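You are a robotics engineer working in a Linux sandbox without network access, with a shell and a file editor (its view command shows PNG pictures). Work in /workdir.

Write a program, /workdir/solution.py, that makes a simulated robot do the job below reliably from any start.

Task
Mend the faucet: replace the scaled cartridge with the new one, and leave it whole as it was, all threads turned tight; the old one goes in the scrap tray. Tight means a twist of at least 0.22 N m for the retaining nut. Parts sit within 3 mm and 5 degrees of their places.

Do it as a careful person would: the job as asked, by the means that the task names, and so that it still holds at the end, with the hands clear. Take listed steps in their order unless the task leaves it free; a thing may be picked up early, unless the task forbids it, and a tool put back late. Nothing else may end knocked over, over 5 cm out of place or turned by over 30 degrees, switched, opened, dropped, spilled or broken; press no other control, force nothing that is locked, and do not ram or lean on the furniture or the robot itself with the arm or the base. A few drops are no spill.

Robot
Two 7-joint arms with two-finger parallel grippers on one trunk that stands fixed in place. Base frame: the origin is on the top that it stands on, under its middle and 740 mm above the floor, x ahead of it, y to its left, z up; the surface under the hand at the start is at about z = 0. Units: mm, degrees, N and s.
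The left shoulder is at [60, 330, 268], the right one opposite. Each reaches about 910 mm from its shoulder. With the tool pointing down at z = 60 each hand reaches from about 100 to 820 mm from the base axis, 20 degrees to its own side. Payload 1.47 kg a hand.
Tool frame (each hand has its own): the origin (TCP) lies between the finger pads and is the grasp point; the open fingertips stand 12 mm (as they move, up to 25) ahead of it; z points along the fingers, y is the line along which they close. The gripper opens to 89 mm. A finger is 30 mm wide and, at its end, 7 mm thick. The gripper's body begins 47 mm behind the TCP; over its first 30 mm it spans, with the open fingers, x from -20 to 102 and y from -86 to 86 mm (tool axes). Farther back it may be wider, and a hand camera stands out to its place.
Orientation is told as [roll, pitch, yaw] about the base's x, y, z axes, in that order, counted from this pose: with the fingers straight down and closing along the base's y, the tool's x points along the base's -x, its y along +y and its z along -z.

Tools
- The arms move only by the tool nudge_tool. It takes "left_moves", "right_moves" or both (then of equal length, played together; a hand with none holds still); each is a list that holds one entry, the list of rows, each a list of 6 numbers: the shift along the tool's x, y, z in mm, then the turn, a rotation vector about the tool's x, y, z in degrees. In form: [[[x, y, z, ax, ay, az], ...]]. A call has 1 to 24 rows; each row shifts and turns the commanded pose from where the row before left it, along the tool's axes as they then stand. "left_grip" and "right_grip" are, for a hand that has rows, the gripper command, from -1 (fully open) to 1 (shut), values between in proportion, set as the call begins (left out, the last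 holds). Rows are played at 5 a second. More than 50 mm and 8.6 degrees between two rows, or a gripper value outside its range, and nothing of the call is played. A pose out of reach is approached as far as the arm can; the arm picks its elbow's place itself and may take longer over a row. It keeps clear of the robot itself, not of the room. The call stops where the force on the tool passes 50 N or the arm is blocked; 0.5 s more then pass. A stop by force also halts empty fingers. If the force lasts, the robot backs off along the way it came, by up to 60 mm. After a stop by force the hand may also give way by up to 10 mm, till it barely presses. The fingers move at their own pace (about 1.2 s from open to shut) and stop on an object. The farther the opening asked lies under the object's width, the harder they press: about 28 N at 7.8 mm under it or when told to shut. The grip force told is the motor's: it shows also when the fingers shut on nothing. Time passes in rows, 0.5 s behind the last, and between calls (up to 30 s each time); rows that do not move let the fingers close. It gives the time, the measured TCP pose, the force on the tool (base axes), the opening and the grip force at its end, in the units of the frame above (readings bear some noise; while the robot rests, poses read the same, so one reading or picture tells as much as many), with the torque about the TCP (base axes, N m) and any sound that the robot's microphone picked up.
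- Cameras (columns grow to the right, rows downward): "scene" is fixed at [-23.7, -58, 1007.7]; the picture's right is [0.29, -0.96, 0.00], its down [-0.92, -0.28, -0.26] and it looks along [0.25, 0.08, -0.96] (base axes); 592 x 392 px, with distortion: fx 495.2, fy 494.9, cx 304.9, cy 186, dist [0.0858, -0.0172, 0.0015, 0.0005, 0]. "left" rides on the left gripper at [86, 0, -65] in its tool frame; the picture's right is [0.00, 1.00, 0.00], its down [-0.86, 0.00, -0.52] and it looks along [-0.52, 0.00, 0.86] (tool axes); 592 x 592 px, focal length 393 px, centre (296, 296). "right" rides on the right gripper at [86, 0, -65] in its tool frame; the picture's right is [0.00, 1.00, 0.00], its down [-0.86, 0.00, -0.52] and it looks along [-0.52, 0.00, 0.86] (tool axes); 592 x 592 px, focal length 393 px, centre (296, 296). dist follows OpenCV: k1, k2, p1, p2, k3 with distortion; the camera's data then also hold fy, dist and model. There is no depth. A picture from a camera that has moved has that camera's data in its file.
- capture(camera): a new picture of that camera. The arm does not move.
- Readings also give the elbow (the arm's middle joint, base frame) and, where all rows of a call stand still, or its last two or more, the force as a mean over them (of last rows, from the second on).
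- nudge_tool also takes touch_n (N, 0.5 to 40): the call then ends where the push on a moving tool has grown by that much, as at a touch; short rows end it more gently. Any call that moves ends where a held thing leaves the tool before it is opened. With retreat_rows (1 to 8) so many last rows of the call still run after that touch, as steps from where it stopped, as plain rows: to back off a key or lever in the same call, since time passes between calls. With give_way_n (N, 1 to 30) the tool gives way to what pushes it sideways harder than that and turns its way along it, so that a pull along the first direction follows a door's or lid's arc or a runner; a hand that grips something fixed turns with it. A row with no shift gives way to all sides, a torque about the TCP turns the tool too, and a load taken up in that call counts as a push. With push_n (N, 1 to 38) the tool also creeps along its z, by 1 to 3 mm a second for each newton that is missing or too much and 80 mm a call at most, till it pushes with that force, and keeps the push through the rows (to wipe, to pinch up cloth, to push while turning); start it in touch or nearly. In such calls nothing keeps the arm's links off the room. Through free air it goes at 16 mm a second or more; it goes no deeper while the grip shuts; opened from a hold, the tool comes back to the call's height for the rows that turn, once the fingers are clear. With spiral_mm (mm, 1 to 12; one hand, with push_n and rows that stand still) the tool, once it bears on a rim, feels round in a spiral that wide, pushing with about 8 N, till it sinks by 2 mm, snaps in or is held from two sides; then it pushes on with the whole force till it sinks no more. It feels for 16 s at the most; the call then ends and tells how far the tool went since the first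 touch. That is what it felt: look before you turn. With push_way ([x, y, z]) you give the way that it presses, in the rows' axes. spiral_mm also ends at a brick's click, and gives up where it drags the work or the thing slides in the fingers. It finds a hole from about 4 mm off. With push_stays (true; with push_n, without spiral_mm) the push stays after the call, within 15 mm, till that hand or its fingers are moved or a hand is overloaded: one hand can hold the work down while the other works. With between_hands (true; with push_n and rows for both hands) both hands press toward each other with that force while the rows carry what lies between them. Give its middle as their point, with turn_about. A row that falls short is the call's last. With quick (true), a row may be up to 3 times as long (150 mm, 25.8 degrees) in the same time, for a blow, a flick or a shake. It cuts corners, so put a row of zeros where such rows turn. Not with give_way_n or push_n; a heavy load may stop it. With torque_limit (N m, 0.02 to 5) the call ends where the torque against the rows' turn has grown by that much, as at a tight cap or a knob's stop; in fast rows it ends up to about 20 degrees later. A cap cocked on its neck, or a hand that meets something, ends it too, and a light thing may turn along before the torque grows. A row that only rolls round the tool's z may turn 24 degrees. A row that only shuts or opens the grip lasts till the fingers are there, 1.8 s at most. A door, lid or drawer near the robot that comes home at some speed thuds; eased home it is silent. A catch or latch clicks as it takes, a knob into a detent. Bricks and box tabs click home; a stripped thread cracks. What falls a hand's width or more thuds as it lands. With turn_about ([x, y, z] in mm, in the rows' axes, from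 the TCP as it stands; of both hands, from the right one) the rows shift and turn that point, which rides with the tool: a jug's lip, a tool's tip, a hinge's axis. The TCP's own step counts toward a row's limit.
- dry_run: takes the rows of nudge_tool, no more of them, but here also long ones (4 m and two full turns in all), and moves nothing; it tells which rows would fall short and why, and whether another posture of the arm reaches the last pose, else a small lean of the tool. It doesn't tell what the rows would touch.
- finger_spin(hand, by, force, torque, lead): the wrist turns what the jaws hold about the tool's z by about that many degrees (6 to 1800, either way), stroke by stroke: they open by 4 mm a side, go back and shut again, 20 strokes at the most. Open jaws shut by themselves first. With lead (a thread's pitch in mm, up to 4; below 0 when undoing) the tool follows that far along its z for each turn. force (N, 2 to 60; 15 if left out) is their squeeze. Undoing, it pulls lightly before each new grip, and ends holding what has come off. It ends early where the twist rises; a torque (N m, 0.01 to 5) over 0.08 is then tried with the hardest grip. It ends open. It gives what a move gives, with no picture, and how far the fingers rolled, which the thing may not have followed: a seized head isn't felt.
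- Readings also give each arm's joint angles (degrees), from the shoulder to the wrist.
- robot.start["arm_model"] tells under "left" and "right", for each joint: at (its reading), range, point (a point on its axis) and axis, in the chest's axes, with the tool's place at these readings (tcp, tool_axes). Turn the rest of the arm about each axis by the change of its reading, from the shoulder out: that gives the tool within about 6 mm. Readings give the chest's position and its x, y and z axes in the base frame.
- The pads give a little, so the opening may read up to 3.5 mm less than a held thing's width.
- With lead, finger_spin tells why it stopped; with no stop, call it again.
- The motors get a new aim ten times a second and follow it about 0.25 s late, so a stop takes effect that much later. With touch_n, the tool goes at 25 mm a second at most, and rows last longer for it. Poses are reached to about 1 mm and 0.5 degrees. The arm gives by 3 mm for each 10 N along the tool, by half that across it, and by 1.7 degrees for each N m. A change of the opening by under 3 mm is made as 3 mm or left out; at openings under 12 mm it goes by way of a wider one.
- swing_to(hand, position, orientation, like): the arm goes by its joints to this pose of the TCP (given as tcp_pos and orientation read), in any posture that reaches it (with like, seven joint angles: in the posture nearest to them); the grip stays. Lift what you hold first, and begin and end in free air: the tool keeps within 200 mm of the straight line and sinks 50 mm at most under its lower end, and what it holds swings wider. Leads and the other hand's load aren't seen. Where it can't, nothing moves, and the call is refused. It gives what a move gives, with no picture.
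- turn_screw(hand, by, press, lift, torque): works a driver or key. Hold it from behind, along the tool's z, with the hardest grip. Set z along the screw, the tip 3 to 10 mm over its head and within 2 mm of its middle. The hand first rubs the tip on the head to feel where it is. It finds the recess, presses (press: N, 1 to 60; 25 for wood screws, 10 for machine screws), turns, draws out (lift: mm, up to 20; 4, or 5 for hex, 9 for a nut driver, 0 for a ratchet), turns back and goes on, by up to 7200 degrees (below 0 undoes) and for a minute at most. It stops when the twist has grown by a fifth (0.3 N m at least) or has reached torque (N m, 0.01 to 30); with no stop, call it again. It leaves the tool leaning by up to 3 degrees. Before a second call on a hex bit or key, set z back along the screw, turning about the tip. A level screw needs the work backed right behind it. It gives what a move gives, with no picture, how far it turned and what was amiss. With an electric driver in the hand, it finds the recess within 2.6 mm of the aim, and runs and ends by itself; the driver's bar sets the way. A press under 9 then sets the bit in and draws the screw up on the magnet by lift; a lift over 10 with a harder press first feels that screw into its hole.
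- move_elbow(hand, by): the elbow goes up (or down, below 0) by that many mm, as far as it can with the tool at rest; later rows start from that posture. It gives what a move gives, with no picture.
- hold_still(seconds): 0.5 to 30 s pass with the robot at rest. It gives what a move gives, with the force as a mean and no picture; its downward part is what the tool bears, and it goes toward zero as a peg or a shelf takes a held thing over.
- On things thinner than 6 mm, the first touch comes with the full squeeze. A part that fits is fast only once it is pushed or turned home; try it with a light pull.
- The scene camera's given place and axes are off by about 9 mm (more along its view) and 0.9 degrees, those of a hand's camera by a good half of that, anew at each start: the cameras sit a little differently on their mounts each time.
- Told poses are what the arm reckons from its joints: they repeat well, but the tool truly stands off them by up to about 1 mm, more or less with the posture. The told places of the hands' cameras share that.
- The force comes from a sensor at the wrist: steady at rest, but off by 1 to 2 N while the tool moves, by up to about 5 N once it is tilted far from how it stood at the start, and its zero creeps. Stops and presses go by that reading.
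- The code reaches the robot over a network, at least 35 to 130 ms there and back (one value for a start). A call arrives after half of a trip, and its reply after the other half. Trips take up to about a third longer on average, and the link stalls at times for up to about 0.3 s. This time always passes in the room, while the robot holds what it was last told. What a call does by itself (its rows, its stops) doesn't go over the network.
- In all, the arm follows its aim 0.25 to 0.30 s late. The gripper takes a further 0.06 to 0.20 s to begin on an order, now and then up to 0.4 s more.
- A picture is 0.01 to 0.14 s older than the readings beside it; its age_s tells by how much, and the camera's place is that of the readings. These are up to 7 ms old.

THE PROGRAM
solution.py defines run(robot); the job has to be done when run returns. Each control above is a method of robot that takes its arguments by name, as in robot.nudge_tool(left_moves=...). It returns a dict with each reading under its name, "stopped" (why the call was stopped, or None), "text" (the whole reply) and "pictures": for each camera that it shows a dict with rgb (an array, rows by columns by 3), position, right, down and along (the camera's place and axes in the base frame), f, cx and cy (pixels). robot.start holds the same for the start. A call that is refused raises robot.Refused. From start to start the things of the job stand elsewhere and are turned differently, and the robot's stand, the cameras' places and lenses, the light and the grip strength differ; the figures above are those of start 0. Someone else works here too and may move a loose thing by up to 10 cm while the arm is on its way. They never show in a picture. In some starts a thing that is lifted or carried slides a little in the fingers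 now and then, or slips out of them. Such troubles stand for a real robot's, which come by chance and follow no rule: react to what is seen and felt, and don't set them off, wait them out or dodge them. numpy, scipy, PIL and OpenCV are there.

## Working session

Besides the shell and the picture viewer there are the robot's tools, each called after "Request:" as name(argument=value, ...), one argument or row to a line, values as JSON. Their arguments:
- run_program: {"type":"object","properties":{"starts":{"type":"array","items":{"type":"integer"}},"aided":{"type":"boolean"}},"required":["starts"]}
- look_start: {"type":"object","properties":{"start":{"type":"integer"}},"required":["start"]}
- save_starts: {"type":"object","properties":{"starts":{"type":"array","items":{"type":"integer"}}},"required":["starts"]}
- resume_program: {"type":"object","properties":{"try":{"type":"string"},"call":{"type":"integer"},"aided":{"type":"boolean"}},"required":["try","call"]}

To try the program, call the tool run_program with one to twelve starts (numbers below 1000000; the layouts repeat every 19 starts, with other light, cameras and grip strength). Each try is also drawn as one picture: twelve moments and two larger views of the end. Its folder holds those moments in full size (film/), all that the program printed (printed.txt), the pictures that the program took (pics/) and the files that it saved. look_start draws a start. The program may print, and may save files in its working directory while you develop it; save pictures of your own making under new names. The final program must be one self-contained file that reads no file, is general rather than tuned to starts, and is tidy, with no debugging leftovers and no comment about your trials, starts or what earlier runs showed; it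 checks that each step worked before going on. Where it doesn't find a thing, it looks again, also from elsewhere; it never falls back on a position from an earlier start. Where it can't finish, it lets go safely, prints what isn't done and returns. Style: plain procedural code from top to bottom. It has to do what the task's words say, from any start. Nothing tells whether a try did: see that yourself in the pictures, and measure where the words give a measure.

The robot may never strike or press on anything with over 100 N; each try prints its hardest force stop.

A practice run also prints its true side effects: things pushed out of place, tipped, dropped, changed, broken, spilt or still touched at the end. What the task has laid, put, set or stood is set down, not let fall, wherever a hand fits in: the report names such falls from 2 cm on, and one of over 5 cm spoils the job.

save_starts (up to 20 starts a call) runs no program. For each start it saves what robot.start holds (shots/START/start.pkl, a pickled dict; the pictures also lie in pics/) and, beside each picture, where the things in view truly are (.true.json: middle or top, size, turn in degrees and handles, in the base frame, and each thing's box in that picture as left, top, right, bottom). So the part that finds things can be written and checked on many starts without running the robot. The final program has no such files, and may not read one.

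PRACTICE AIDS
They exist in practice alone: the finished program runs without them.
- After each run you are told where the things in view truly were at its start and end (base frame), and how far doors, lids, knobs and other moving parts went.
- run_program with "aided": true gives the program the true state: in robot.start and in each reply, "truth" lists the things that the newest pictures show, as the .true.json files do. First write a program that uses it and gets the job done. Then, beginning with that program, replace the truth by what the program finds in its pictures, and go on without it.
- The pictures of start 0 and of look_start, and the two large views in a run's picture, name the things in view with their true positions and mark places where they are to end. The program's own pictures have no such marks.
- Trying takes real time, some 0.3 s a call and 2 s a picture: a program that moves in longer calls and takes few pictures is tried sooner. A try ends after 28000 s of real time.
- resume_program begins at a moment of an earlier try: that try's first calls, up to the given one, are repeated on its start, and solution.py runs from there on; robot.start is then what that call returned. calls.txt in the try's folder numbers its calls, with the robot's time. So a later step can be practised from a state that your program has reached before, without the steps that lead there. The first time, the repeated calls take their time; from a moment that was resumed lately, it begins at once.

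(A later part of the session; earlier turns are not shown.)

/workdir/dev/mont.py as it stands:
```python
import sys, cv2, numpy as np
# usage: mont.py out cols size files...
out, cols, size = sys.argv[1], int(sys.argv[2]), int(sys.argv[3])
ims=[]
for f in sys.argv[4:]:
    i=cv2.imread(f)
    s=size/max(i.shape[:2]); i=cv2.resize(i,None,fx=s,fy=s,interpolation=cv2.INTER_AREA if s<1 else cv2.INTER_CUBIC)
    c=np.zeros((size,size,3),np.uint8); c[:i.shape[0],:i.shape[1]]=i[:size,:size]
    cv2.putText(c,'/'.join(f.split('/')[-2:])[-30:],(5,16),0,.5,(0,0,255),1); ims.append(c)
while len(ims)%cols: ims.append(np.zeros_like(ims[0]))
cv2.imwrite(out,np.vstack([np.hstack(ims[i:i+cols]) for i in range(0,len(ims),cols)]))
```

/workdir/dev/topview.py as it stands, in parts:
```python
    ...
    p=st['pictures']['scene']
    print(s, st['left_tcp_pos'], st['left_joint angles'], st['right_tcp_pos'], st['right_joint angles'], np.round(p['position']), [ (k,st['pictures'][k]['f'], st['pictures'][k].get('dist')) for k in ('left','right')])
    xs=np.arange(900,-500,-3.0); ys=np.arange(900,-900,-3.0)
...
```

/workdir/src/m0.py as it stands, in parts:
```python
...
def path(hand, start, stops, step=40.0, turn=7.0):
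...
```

Request:
run_program(
  starts=[18,15,2,10],
  aided=true,
)

```text
start 18: the program ran to its end; ended at 45 s after 39 calls; force stops 0; side effects: none; picture: runs/018_start18/film.png
truly, at the start (base frame, mm): cartridge middle [85.0, 23.0, 37.0], turned -175.0 degrees; dome cover middle [253.0, 0.0, 97.0], turned -70.0 degrees; faucet lever middle [264.0, -32.0, 119.0], turned -70.0 degrees; faucet scrap top [267.0, -197.0, 4.0], turned -106.0 degrees; scrap tray middle [267.0, -197.0, 13.0], turned -106.0 degrees; leaflet middle [537.0, -70.0, 133.0], turned -99.0 degrees
truly, at the end (base frame, mm): cartridge middle [85.0, 23.0, 37.0], turned -175.0 degrees; dome cover middle [253.0, 0.0, 97.0], turned -70.0 degrees; faucet lever middle [264.0, -32.0, 119.0], turned -70.0 degrees; faucet scrap top [267.0, -197.0, 4.0], turned -106.0 degrees; scrap tray middle [267.0, -197.0, 13.0], turned -106.0 degrees; leaflet middle [537.0, -70.0, 133.0], turned -99.0 degrees
 [0.1, 30.9, -132.3] F [0.0, 0.3, 0.5] T [-0.09, 0.0, 0.0] w 88.7 q [36, -56, 5, 134, 9, 72, -8] elb [-118. -451.  474.]
view right t 31.2 p [260.3, -110.0, 448.9] err [ 0.3  0.  -1.1] o [-0.1, 31.0, 137.3] F [0.0, 0.1, 0.4] T [-0.02, -0.02, 0.04] w 88.7 q [-11, -52, 43, 111, 5, 98, 67] elb [-138. -255.  478.]
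view right t 37.7 p [260.3, -110.2, 449.9] err [ 0.3 -0.2 -0.1] o [-0.1, 31.3, -42.6] F [0.4, 0.2, 0.0] T [-0.03, 0.05, 0.0] w 88.7 q [78, -36, -34, 111, 12, 99, -86] elb [  61. -471.  530.]
park right t 42.0 p [301.2, -232.7, 599.1] err [ 0.3 -0.5 -0.9] o [-0.3, -0.1, -158.3] F [0.0, 0.0, 0.1] T [0.01, 0.0, 0.01] w 88.7 q [37, -15, -9, 64, -3, 131, 4] elb [  43. -353.  564.]
low left t 44.0 p [200.3, 99.1, 329.9] err [ 0.3 -0.9 -0.1] o [0.1, -0.3, 121.5] F [0.0, -0.4, -0.2] T [0.05, 0.0, 0.0] w 88.7 q [34, -43, 16, 134, 11, 88, -13] elb [-83. 410. 517.]
(85, 23, 82, 0, 0) 5 every row is in reach
(85, 23, 82, -90, 0) 4 left hand would fall short: row 4 (row 4: the arm would meet the robot's body; short by 16.0 mm and 0.0 degrees; no clear posture reaches the last pose from here; it does with the tool turned by [0.0, 15.0, 0.0] degrees about the base axes)
(100, 23, 82, 0, 0) 5 every row is in reach
(110, 0, 82, 0, 0) 5 every row is in reach
(130, 0, 82, 0, 0) 5 every row is in reach
(96, 53, 82, -17, 0) 5 every row is in reach
(79, 70, 82, -11, 0) 5 every row is in reach
(42, 103, 82, -36, 0) 5 every row is in reach
(18, 143, 82, -165, 0) 5 every row is in reach
(18, 143, 82, -75, 0) 4 every row is in reach
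(85, 23, 50, -120, 45) 4 left hand would fall short: row 4 (row 4: the arm would meet the robot's body; short by 6.0 mm and 0.0 degrees; no clear posture reaches the last pose from here; it does with the tool turned by [-5.0, 12.0, -8.0] degrees about the base axes)
(85, 23, 50, -150, 45) 5 every row is in reach
(85, 23, 50, -150, 30) 5 every row is in reach
(202, 329, 82, 22, 0) 5 left hand would fall short: row 5 (row 5: joint 2, 4 at its end (1 is at the shoulder); short by 15.0 mm and 0.0 degrees; another posture of the arm reaches the last pose)
(202, 329, 82, 112, 0) 7 left hand would fall short: row 7 (row 7: the arm would meet the robot's body; short by 63.0 mm and 0.0 degrees; no clear posture reaches the last pose from here; it does with the tool turned by [-6.0, 14.0, 0.0] degrees about the base axes)
(162, -2, 82, 0, 0) 5 every row is in reach
(83, -133, 82, -65, 0) 4 every row is in reach
(96, -53, 82, -17, 0) 5 every row is in reach

start 15: the program ran to its end; ended at 46 s after 21 calls; force stops 0; side effects: none; picture: runs/018_start15/film.png
truly, at the start (base frame, mm): cartridge middle [95.0, 72.0, 37.0], turned -107.0 degrees; dome cover middle [214.0, -139.0, 97.0], turned -25.0 degrees; faucet lever middle [245.0, -153.0, 119.0], turned -25.0 degrees; faucet scrap top [333.0, -399.0, 4.0], turned -58.0 degrees; leaflet middle [379.0, 9.0, 133.0], turned -45.0 degrees; scrap tray middle [333.0, -399.0, 13.0], turned -58.0 degrees
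truly, at the end (base frame, mm): cartridge middle [95.0, 72.0, 37.0], turned -107.0 degrees; dome cover middle [214.0, -139.0, 97.0], turned -25.0 degrees; faucet lever middle [245.0, -153.0, 119.0], turned -25.0 degrees; faucet scrap top [333.0, -399.0, 4.0], turned -58.0 degrees; leaflet middle [379.0, 9.0, 133.0], turned -45.0 degrees
park left t 4.4 p [202.2, 112.1, 599.0] err [-0.  -0.3 -1. ] o [-0.2, 0.2, 123.1] F [-0.1, 0.1, -0.2] T [-0.01, 0.0, 0.0] w 88.8 q [42, -16, 9, 65, 3, 130, -4] elb [ 32. 343. 564.]
park right t 10.7 p [304.1, -418.0, 599.6] err [-0.6 -0.2 -0.4] o [-0.2, 0.1, 160.2] F [-0.1, 0.0, 0.0] T [0.01, -0.02, -0.01] w 88.8 q [-24, -15, 2, 65, 1, 130, -1] elb [  36. -317.  564.]
view left t 12.4 p [260.6, 110.0, 450.0] err [0.6 0.  0. ] o [-0.1, 30.8, 131.9] F [0.0, 0.1, 0.0] T [-0.01, 0.02, -0.01] w 88.8 q [41, -56, 3, 134, 5, 72, -5] elb [-103.  467.  476.]
view left t 15.7 p [260.1, 110.3, 449.6] err [ 0.1  0.3 -0.4] o [0.0, 30.9, -138.0] F [0.4, 0.9, -0.5] T [-0.06, 0.03, -0.03] w 88.8 q [-5, -48, 42, 112, 1, 97, 71] elb [-128.  279.  493.]
view left t 22.1 p [260.0, 110.0, 448.9] err [ 0.   0.  -1.1] o [-0.1, 31.0, 42.0] F [-0.6, -0.5, -0.1] T [0.04, -0.06, 0.0] w 88.8 q [86, -40, -38, 111, 8, 98, -82] elb [ 81. 487. 520.]
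park left t 26.0 p [202.5, 112.5, 599.2] err [ 0.3  0.1 -0.8] o [-0.2, -0.1, 123.0] F [-0.3, -0.4, -0.4] T [0.05, -0.05, 0.0] w 88.8 q [57, -15, 0, 64, 0, 131, 0] elb [ 47. 351. 565.]
view right t 28.7 p [259.6, -109.7, 449.7] err [-0.4  0.3 -0.3] o [0.3, 30.7, -132.2] F [-0.2, 0.3, 0.4] T [-0.05, -0.01, -0.02] w 88.8 q [2, -62, 18, 132, 32, 82, -31] elb [-176. -320.  449.]
view right t 31.9 p [259.4, -108.9, 449.4] err [-0.6  1.1 -0.6] o [-0.1, 31.2, 137.6] F [0.3, 0.0, -0.4] T [-0.02, 0.03, -0.02] w 88.8 q [-36, -73, 41, 110, 24, 105, 44] elb [-136. -143.  392.]
view right t 38.4 p [259.6, -109.5, 450.1] err [-0.4  0.5  0.1] o [0.3, 31.0, -42.1] F [-0.3, -0.1, 0.1] T [0.02, -0.06, -0.03] w 88.8 q [37, -27, -10, 110, 26, 106, -104] elb [  -4. -389.  553.]
park right t 43.6 p [304.0, -417.0, 599.9] err [-0.7  0.8 -0.1] o [0.2, 0.1, 160.1] F [-0.1, 0.1, -0.2] T [-0.02, -0.01, -0.02] w 88.8 q [-16, -15, -2, 65, -1, 131, 1] elb [  34. -324.  565.]
low left t 45.6 p [200.0, 100.7, 329.5] err [ 0.   0.7 -0.5] o [0.1, 0.0, 121.4] F [0.1, 0.1, -0.4] T [-0.02, 0.01, 0.0] w 88.8 q [60, -41, -1, 135, 0, 86, 1] elb [-17. 464. 522.]

start 2: the program ran to its end; ended at 50 s after 40 calls; force stops 0; side effects: none; picture: runs/018_start2/film.png
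truly, at the start (base frame, mm): cartridge middle [202.0, 329.0, 37.0], turned 22.0 degrees; dome cover middle [285.0, 210.0, 97.0], turned -115.0 degrees; faucet lever middle [271.0, 180.0, 119.0], turned -115.0 degrees; leaflet middle [499.0, 65.0, 133.0], turned -144.0 degrees
truly, at the end (base frame, mm): cartridge middle [202.0, 329.0, 37.0], turned 22.0 degrees; dome cover middle [285.0, 210.0, 97.0], turned -115.0 degrees; faucet lever middle [271.0, 180.0, 119.0], turned -115.0 degrees; faucet scrap top [68.0, 135.0, 4.0], turned -158.0 degrees; scrap tray middle [68.0, 135.0, 13.0], turned -158.0 degrees; leaflet middle [499.0, 65.0, 133.0], turned -144.0 degrees
132.1] F [-0.3, 0.1, 0.2] T [-0.01, -0.03, -0.01] w 88.9 q [33, -57, 6, 134, 11, 72, -10] elb [-124. -443.  473.]
view right t 35.4 p [260.7, -109.5, 449.3] err [ 0.7  0.5 -0.7] o [-0.3, 31.0, 137.4] F [-0.2, -0.2, 0.2] T [0.03, -0.02, 0.04] w 88.9 q [-13, -54, 44, 111, 7, 98, 65] elb [-141. -246.  471.]
view right t 41.9 p [260.2, -109.5, 450.0] err [0.2 0.5 0. ] o [-0.2, 31.1, -42.5] F [-0.1, 0.4, 0.0] T [-0.04, -0.01, 0.03] w 88.9 q [74, -34, -32, 111, 14, 100, -88] elb [  52. -462.  535.]
park right t 45.3 p [240.1, -142.0, 600.2] err [ 0.9 -0.4  0.2] o [-0.1, 0.3, -133.7] F [0.3, 0.5, -0.2] T [-0.07, 0.03, 0.01] w 88.9 q [44, -15, 2, 64, 1, 130, -1] elb [  40. -347.  565.]
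low left t 48.9 p [199.2, 99.5, 328.4] err [-0.8 -0.5 -1.6] o [-0.2, -0.1, 121.4] F [0.3, -0.4, 0.5] T [0.05, 0.05, 0.0] w 88.9 q [21, -47, 24, 135, 17, 90, -21] elb [-118.  373.  503.]
(85, 23, 82, 0, 0) 5 every row is in reach
(85, 23, 82, -90, 0) 4 left hand would fall short: row 4 (row 4: the arm would meet the robot's body; short by 17.0 mm and 0.0 degrees; no clear posture reaches the last pose from here; it does with the tool turned by [0.0, 15.0, 0.0] degrees about the base axes)
(100, 23, 82, 0, 0) 5 every row is in reach
(110, 0, 82, 0, 0) 5 every row is in reach
(130, 0, 82, 0, 0) 5 every row is in reach
(96, 53, 82, -17, 0) 5 every row is in reach
(79, 70, 82, -11, 0) 5 every row is in reach
(42, 103, 82, -36, 0) 5 every row is in reach
(18, 143, 82, -165, 0) 5 every row is in reach
(18, 143, 82, -75, 0) 4 every row is in reach
(85, 23, 50, -120, 45) 4 left hand would fall short: row 4 (row 4: the arm would meet the robot's body; short by 8.0 mm and 0.0 degrees; no clear posture reaches the last pose from here; it does with the tool turned by [-5.0, 12.0, -7.0] degrees about the base axes)
(85, 23, 50, -150, 45) 5 every row is in reach
(85, 23, 50, -150, 30) 5 every row is in reach
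(202, 329, 82, 22, 0) 5 left hand would fall short: row 5 (row 5: joint 2, 4 at its end (1 is at the shoulder); short by 16.0 mm and 0.0 degrees; another posture of the arm reaches the last pose)
(202, 329, 82, 112, 0) 7 left hand would fall short: row 7 (row 7: the arm would meet the robot's body; short by 66.0 mm and 0.0 degrees; no clear posture reaches the last pose from here; it does with the tool turned by [-6.0, 14.0, 0.0] degrees about the base axes)
(162, -2, 82, 0, 0) 5 every row is in reach
(83, -133, 82, -65, 0) 4 every row is in reach
(96, -53, 82, -17, 0) 5 every row is in reach

start 10: the program ran to its end; ended at 47 s after 21 calls; force stops 0; side effects: none; picture: runs/018_start10/film.png
truly, at the start (base frame, mm): cartridge middle [235.0, -342.0, 37.0], turned -104.0 degrees; dome cover middle [285.0, -210.0, 97.0], turned -25.0 degrees; faucet lever middle [315.0, -224.0, 119.0], turned -25.0 degrees; faucet scrap top [425.0, -464.0, 4.0], turned -58.0 degrees; leaflet middle [454.0, -28.0, 133.0], turned -37.0 degrees; scrap tray middle [425.0, -464.0, 13.0], turned -58.0 degrees
truly, at the end (base frame, mm): cartridge middle [235.0, -342.0, 37.0], turned -104.0 degrees; dome cover middle [285.0, -210.0, 97.0], turned -25.0 degrees; faucet lever middle [315.0, -224.0, 119.0], turned -25.0 degrees; faucet scrap top [425.0, -464.0, 4.0], turned -58.0 degrees; leaflet middle [454.0, -28.0, 133.0], turned -37.0 degrees
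park left t 5.2 p [227.8, 131.2, 599.9] err [-0.4 -0.6 -0.1] o [-0.1, 0.1, 130.1] F [0.3, -0.2, -0.3] T [0.03, 0.06, 0.01] w 88.8 q [38, -15, 8, 64, 3, 131, -3] elb [ 34. 341. 564.]
park right t 11.7 p [308.9, -403.0, 598.9] err [-0.5  0.6 -1.1] o [-0.1, 0.0, 163.4] F [-0.2, 0.2, 0.3] T [-0.01, -0.02, 0.01] w 88.8 q [-21, -15, 3, 65, 1, 130, -1] elb [  36. -318.  564.]
view left t 13.4 p [259.8, 110.0, 450.6] err [-0.2  0.   0.6] o [-0.1, 30.7, 132.2] F [1.3, 0.3, 0.1] T [-0.03, 0.19, -0.09] w 88.8 q [40, -56, 3, 134, 6, 72, -5] elb [-105.  466.  476.]
view left t 16.8 p [260.0, 109.7, 450.2] err [ 0.  -0.3  0.2] o [0.1, 31.0, -137.6] F [-0.5, -1.6, 1.2] T [0.12, 0.01, 0.08] w 88.8 q [-6, -48, 42, 111, 1, 97, 71] elb [-129.  276.  492.]
view left t 23.3 p [260.2, 110.0, 450.6] err [0.2 0.  0.6] o [-0.1, 30.9, 42.5] F [0.8, 1.5, -1.3] T [-0.25, 0.2, 0.05] w 88.8 q [85, -39, -37, 111, 8, 98, -82] elb [ 79. 485. 521.]
park left t 26.8 p [228.2, 131.5, 600.7] err [-0.  -0.3  0.7] o [0.3, 0.1, 130.5] F [0.4, -0.1, -0.2] T [0.02, 0.06, 0.0] w 88.8 q [54, -15, -3, 64, -1, 131, 1] elb [ 47. 352. 565.]
view right t 29.6 p [260.3, -110.2, 448.7] err [ 0.3 -0.2 -1.3] o [0.0, 31.1, -132.2] F [0.7, -0.1, 0.8] T [-0.02, 0.13, 0.06] w 88.8 q [4, -62, 17, 132, 31, 80, -29] elb [-175. -333.  451.]
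view right t 32.9 p [260.5, -109.7, 449.3] err [ 0.5  0.3 -0.7] o [0.0, 31.0, 137.7] F [0.6, 0.3, 0.9] T [0.01, 0.11, -0.03] w 88.8 q [-37, -73, 41, 110, 24, 105, 43] elb [-134. -142.  393.]
view right t 39.4 p [260.4, -109.4, 449.4] err [ 0.4  0.6 -0.6] o [0.3, 30.9, -42.4] F [-0.3, 0.2, -0.2] T [0.0, -0.03, -0.01] w 88.8 q [36, -27, -9, 110, 26, 106, -104] elb [  -4. -388.  553.]
park right t 44.7 p [308.7, -403.3, 599.6] err [-0.7  0.3 -0.4] o [0.1, 0.0, 163.2] F [-0.2, 0.1, 0.2] T [-0.01, -0.02, 0.0] w 88.8 q [-15, -15, -1, 65, 0, 130, 1] elb [  34. -323.  565.]
low left t 46.7 p [200.0, 100.1, 330.2] err [0.  0.1 0.2] o [-0.1, 0.0, 121.3] F [0.1, 0.0, -0.3] T [0.01, 0.02, 0.01] w 88.8 q [59, -41, 0, 135, 0, 86, 0] elb [-20. 461. 523.]
```

```bash
cd /workdir; ls runs | tail -4
```

```text
018_start10
018_start15
018_start18
018_start2
```

```bash
cd /workdir; python3 dev/mont.py /tmp/m.png 7 280 runs/018_start{18,15,2,10}/p0*.png; python3 dev/mont.py /tmp/m2.png 3 592 runs/018_start{15,2}/p0{2,5,1}*.png
```

```text
(no output)
```

View /tmp/m.png

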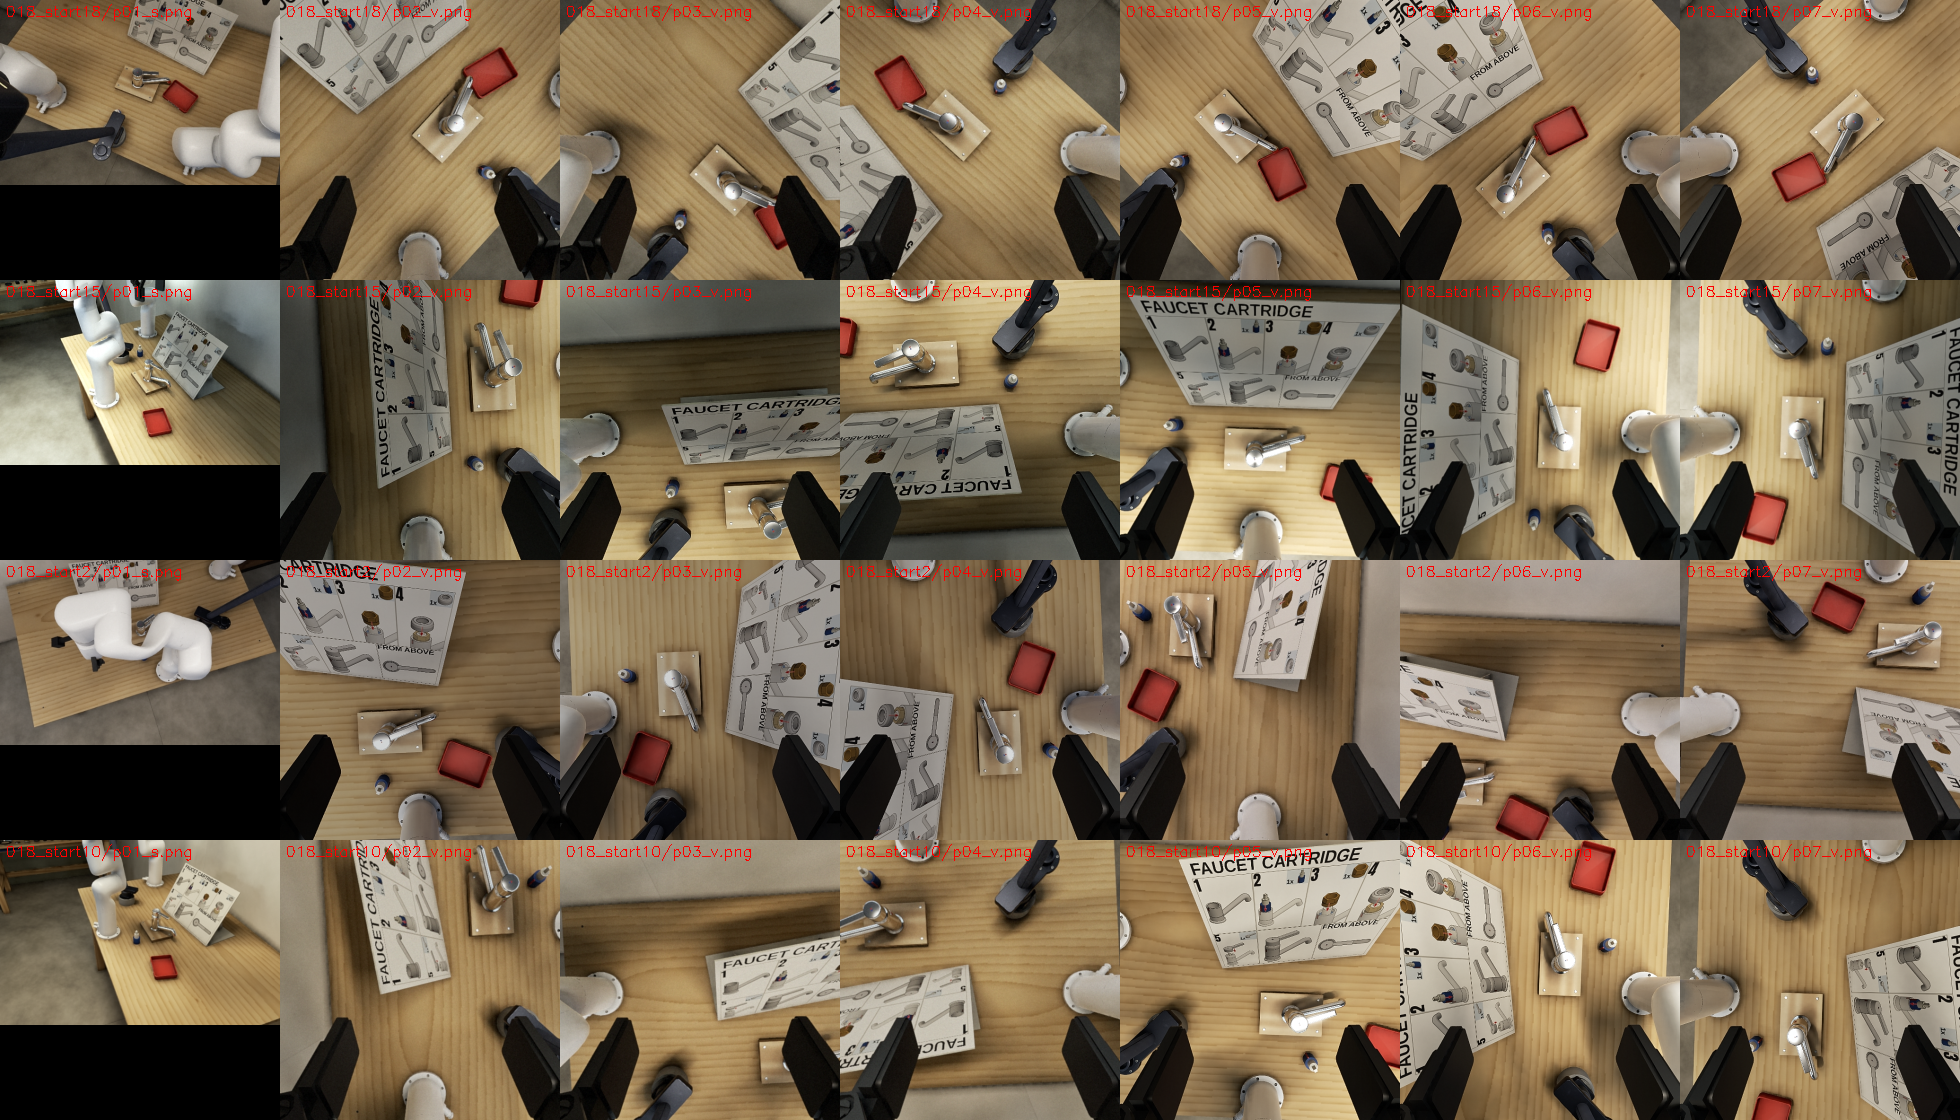

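View /tmp/m2.png

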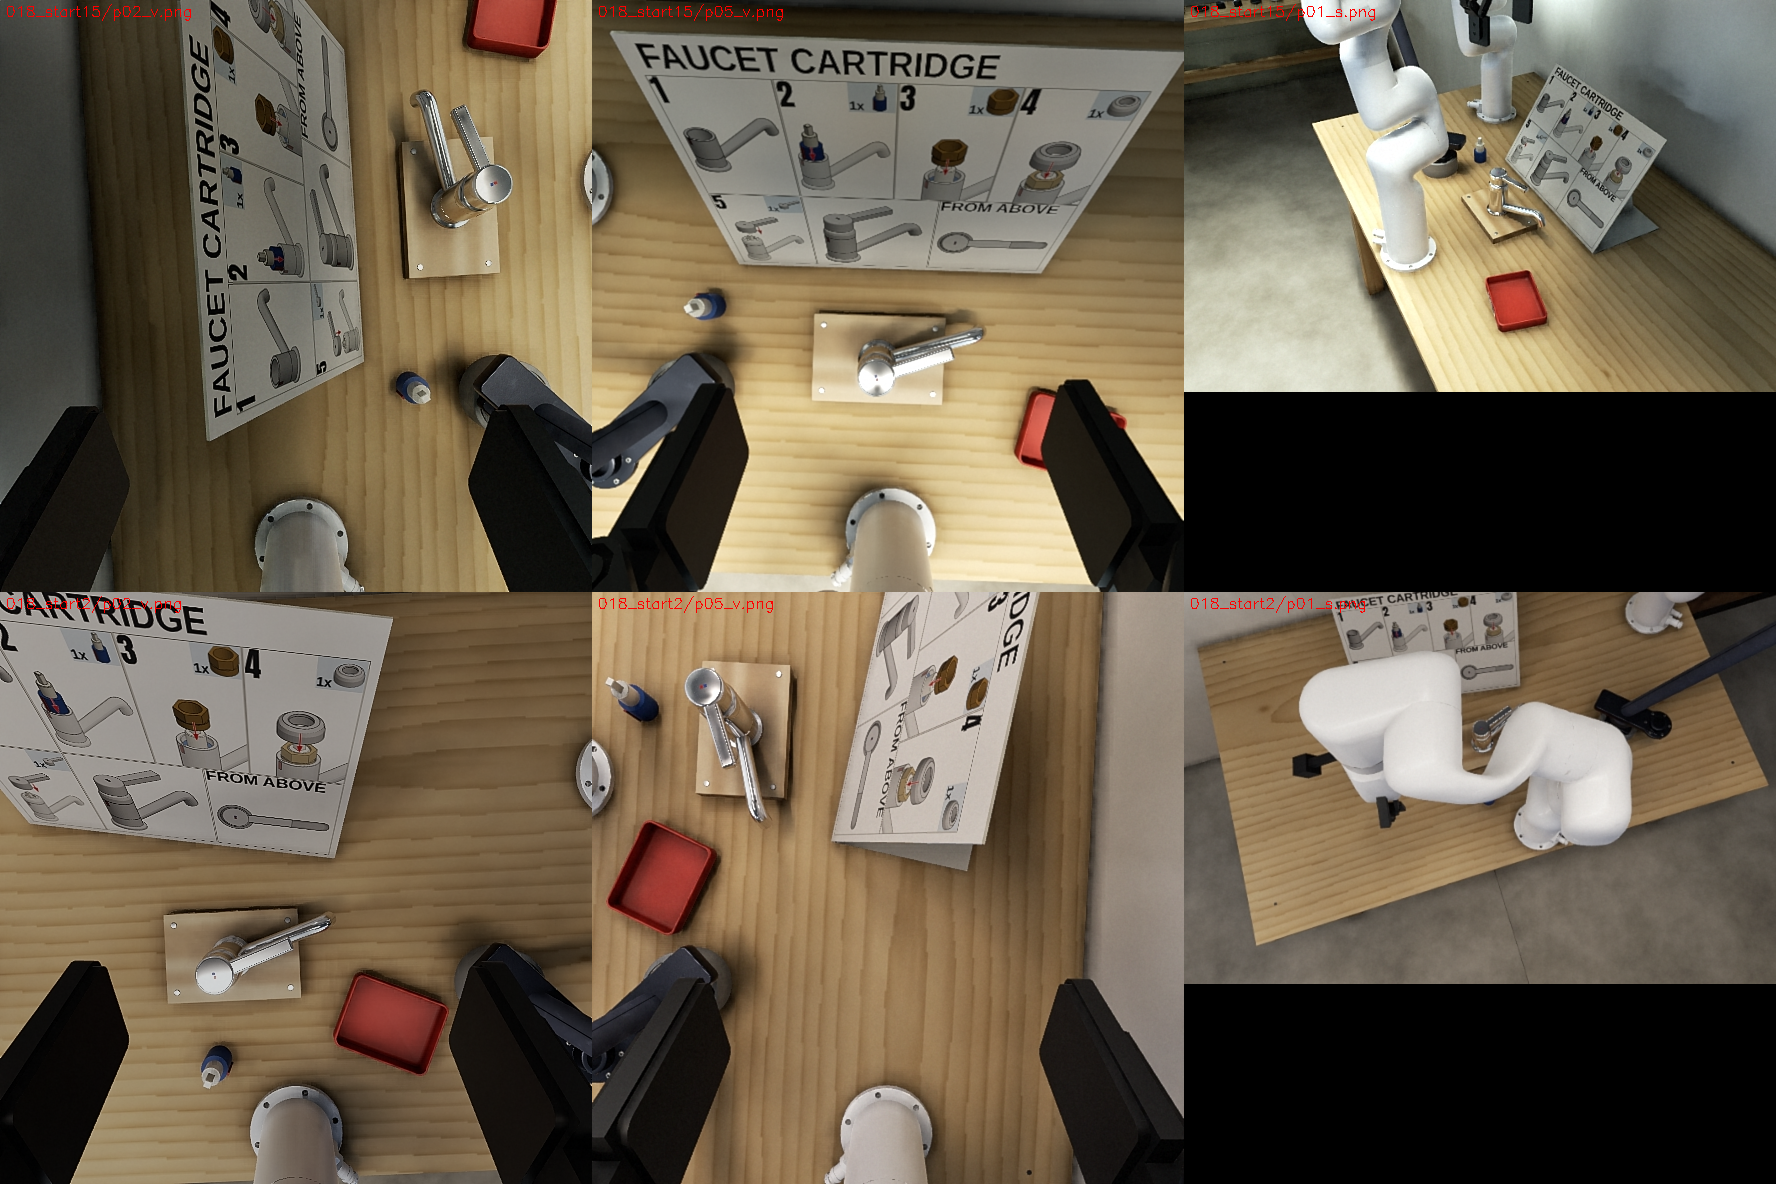

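```bash
cd /workdir; cat > dev/crop.py <<'E'
import pickle, numpy as np, cv2
def proj(p,P):
    P=np.asarray(P,float)-p['position']; z=P@np.array(p['along'])
    return np.stack([p['f']*(P@np.array(p['right']))/z+p['cx'],p['f']*(P@np.array(p['down']))/z+p['cy']],-1),z
def crop(p,P,half=40,size=480):
    (u,v),z=proj(p,P); k=p['f']/z*half
    M=np.array([[2*k/size,0,u-k],[0,2*k/size,v-k]])
    return cv2.warpAffine(p['rgb'][:,:,::-1],M,(size,size),flags=cv2.WARP_INVERSE_MAP|cv2.INTER_CUBIC),M
def grid(ims,cols,out):
    ims=list(ims)
    while len(ims)%cols: ims.append(ims[0]*0)
    cv2.imwrite(out,np.vstack([np.hstack(ims[i:i+cols]) for i in range(0,len(ims),cols)]))
E
python3 - <<'E'
import sys; sys.path.insert(0,'dev')
from crop import *
ims=[]
for f,n in (('002_start0/a1','dome'),('002_start0/a4','dome'),('002_start0/a2','dome'),('003_start0/a0','dome'),('005_start0/a0','dome'),('009_start0/a0','dome'),('009_start0/a0','nut'),('005_start0/b0','nut'),('005_start0/b2','nut'),('005_start0/b1','nut'),('002_start0/a9','cartridge'),('009_start0/b2','cartridge')):
    d=pickle.load(open(f'runs/{f}.pkl','rb'))
    c=[o for o in d['truth'] if n in o['name'] and 'scaled' not in o['name']]
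    c=c[0]['centre'] if c else [203,0,110]
    im,_=crop(d['pic'],c,42); cv2.putText(im,f+str(np.round(d['pic']['position']-c)),(5,20),0,.6,(0,0,255),1); ims.append(im)
grid(ims,4,'/tmp/m.png')
E
```

```text
(no output)
```

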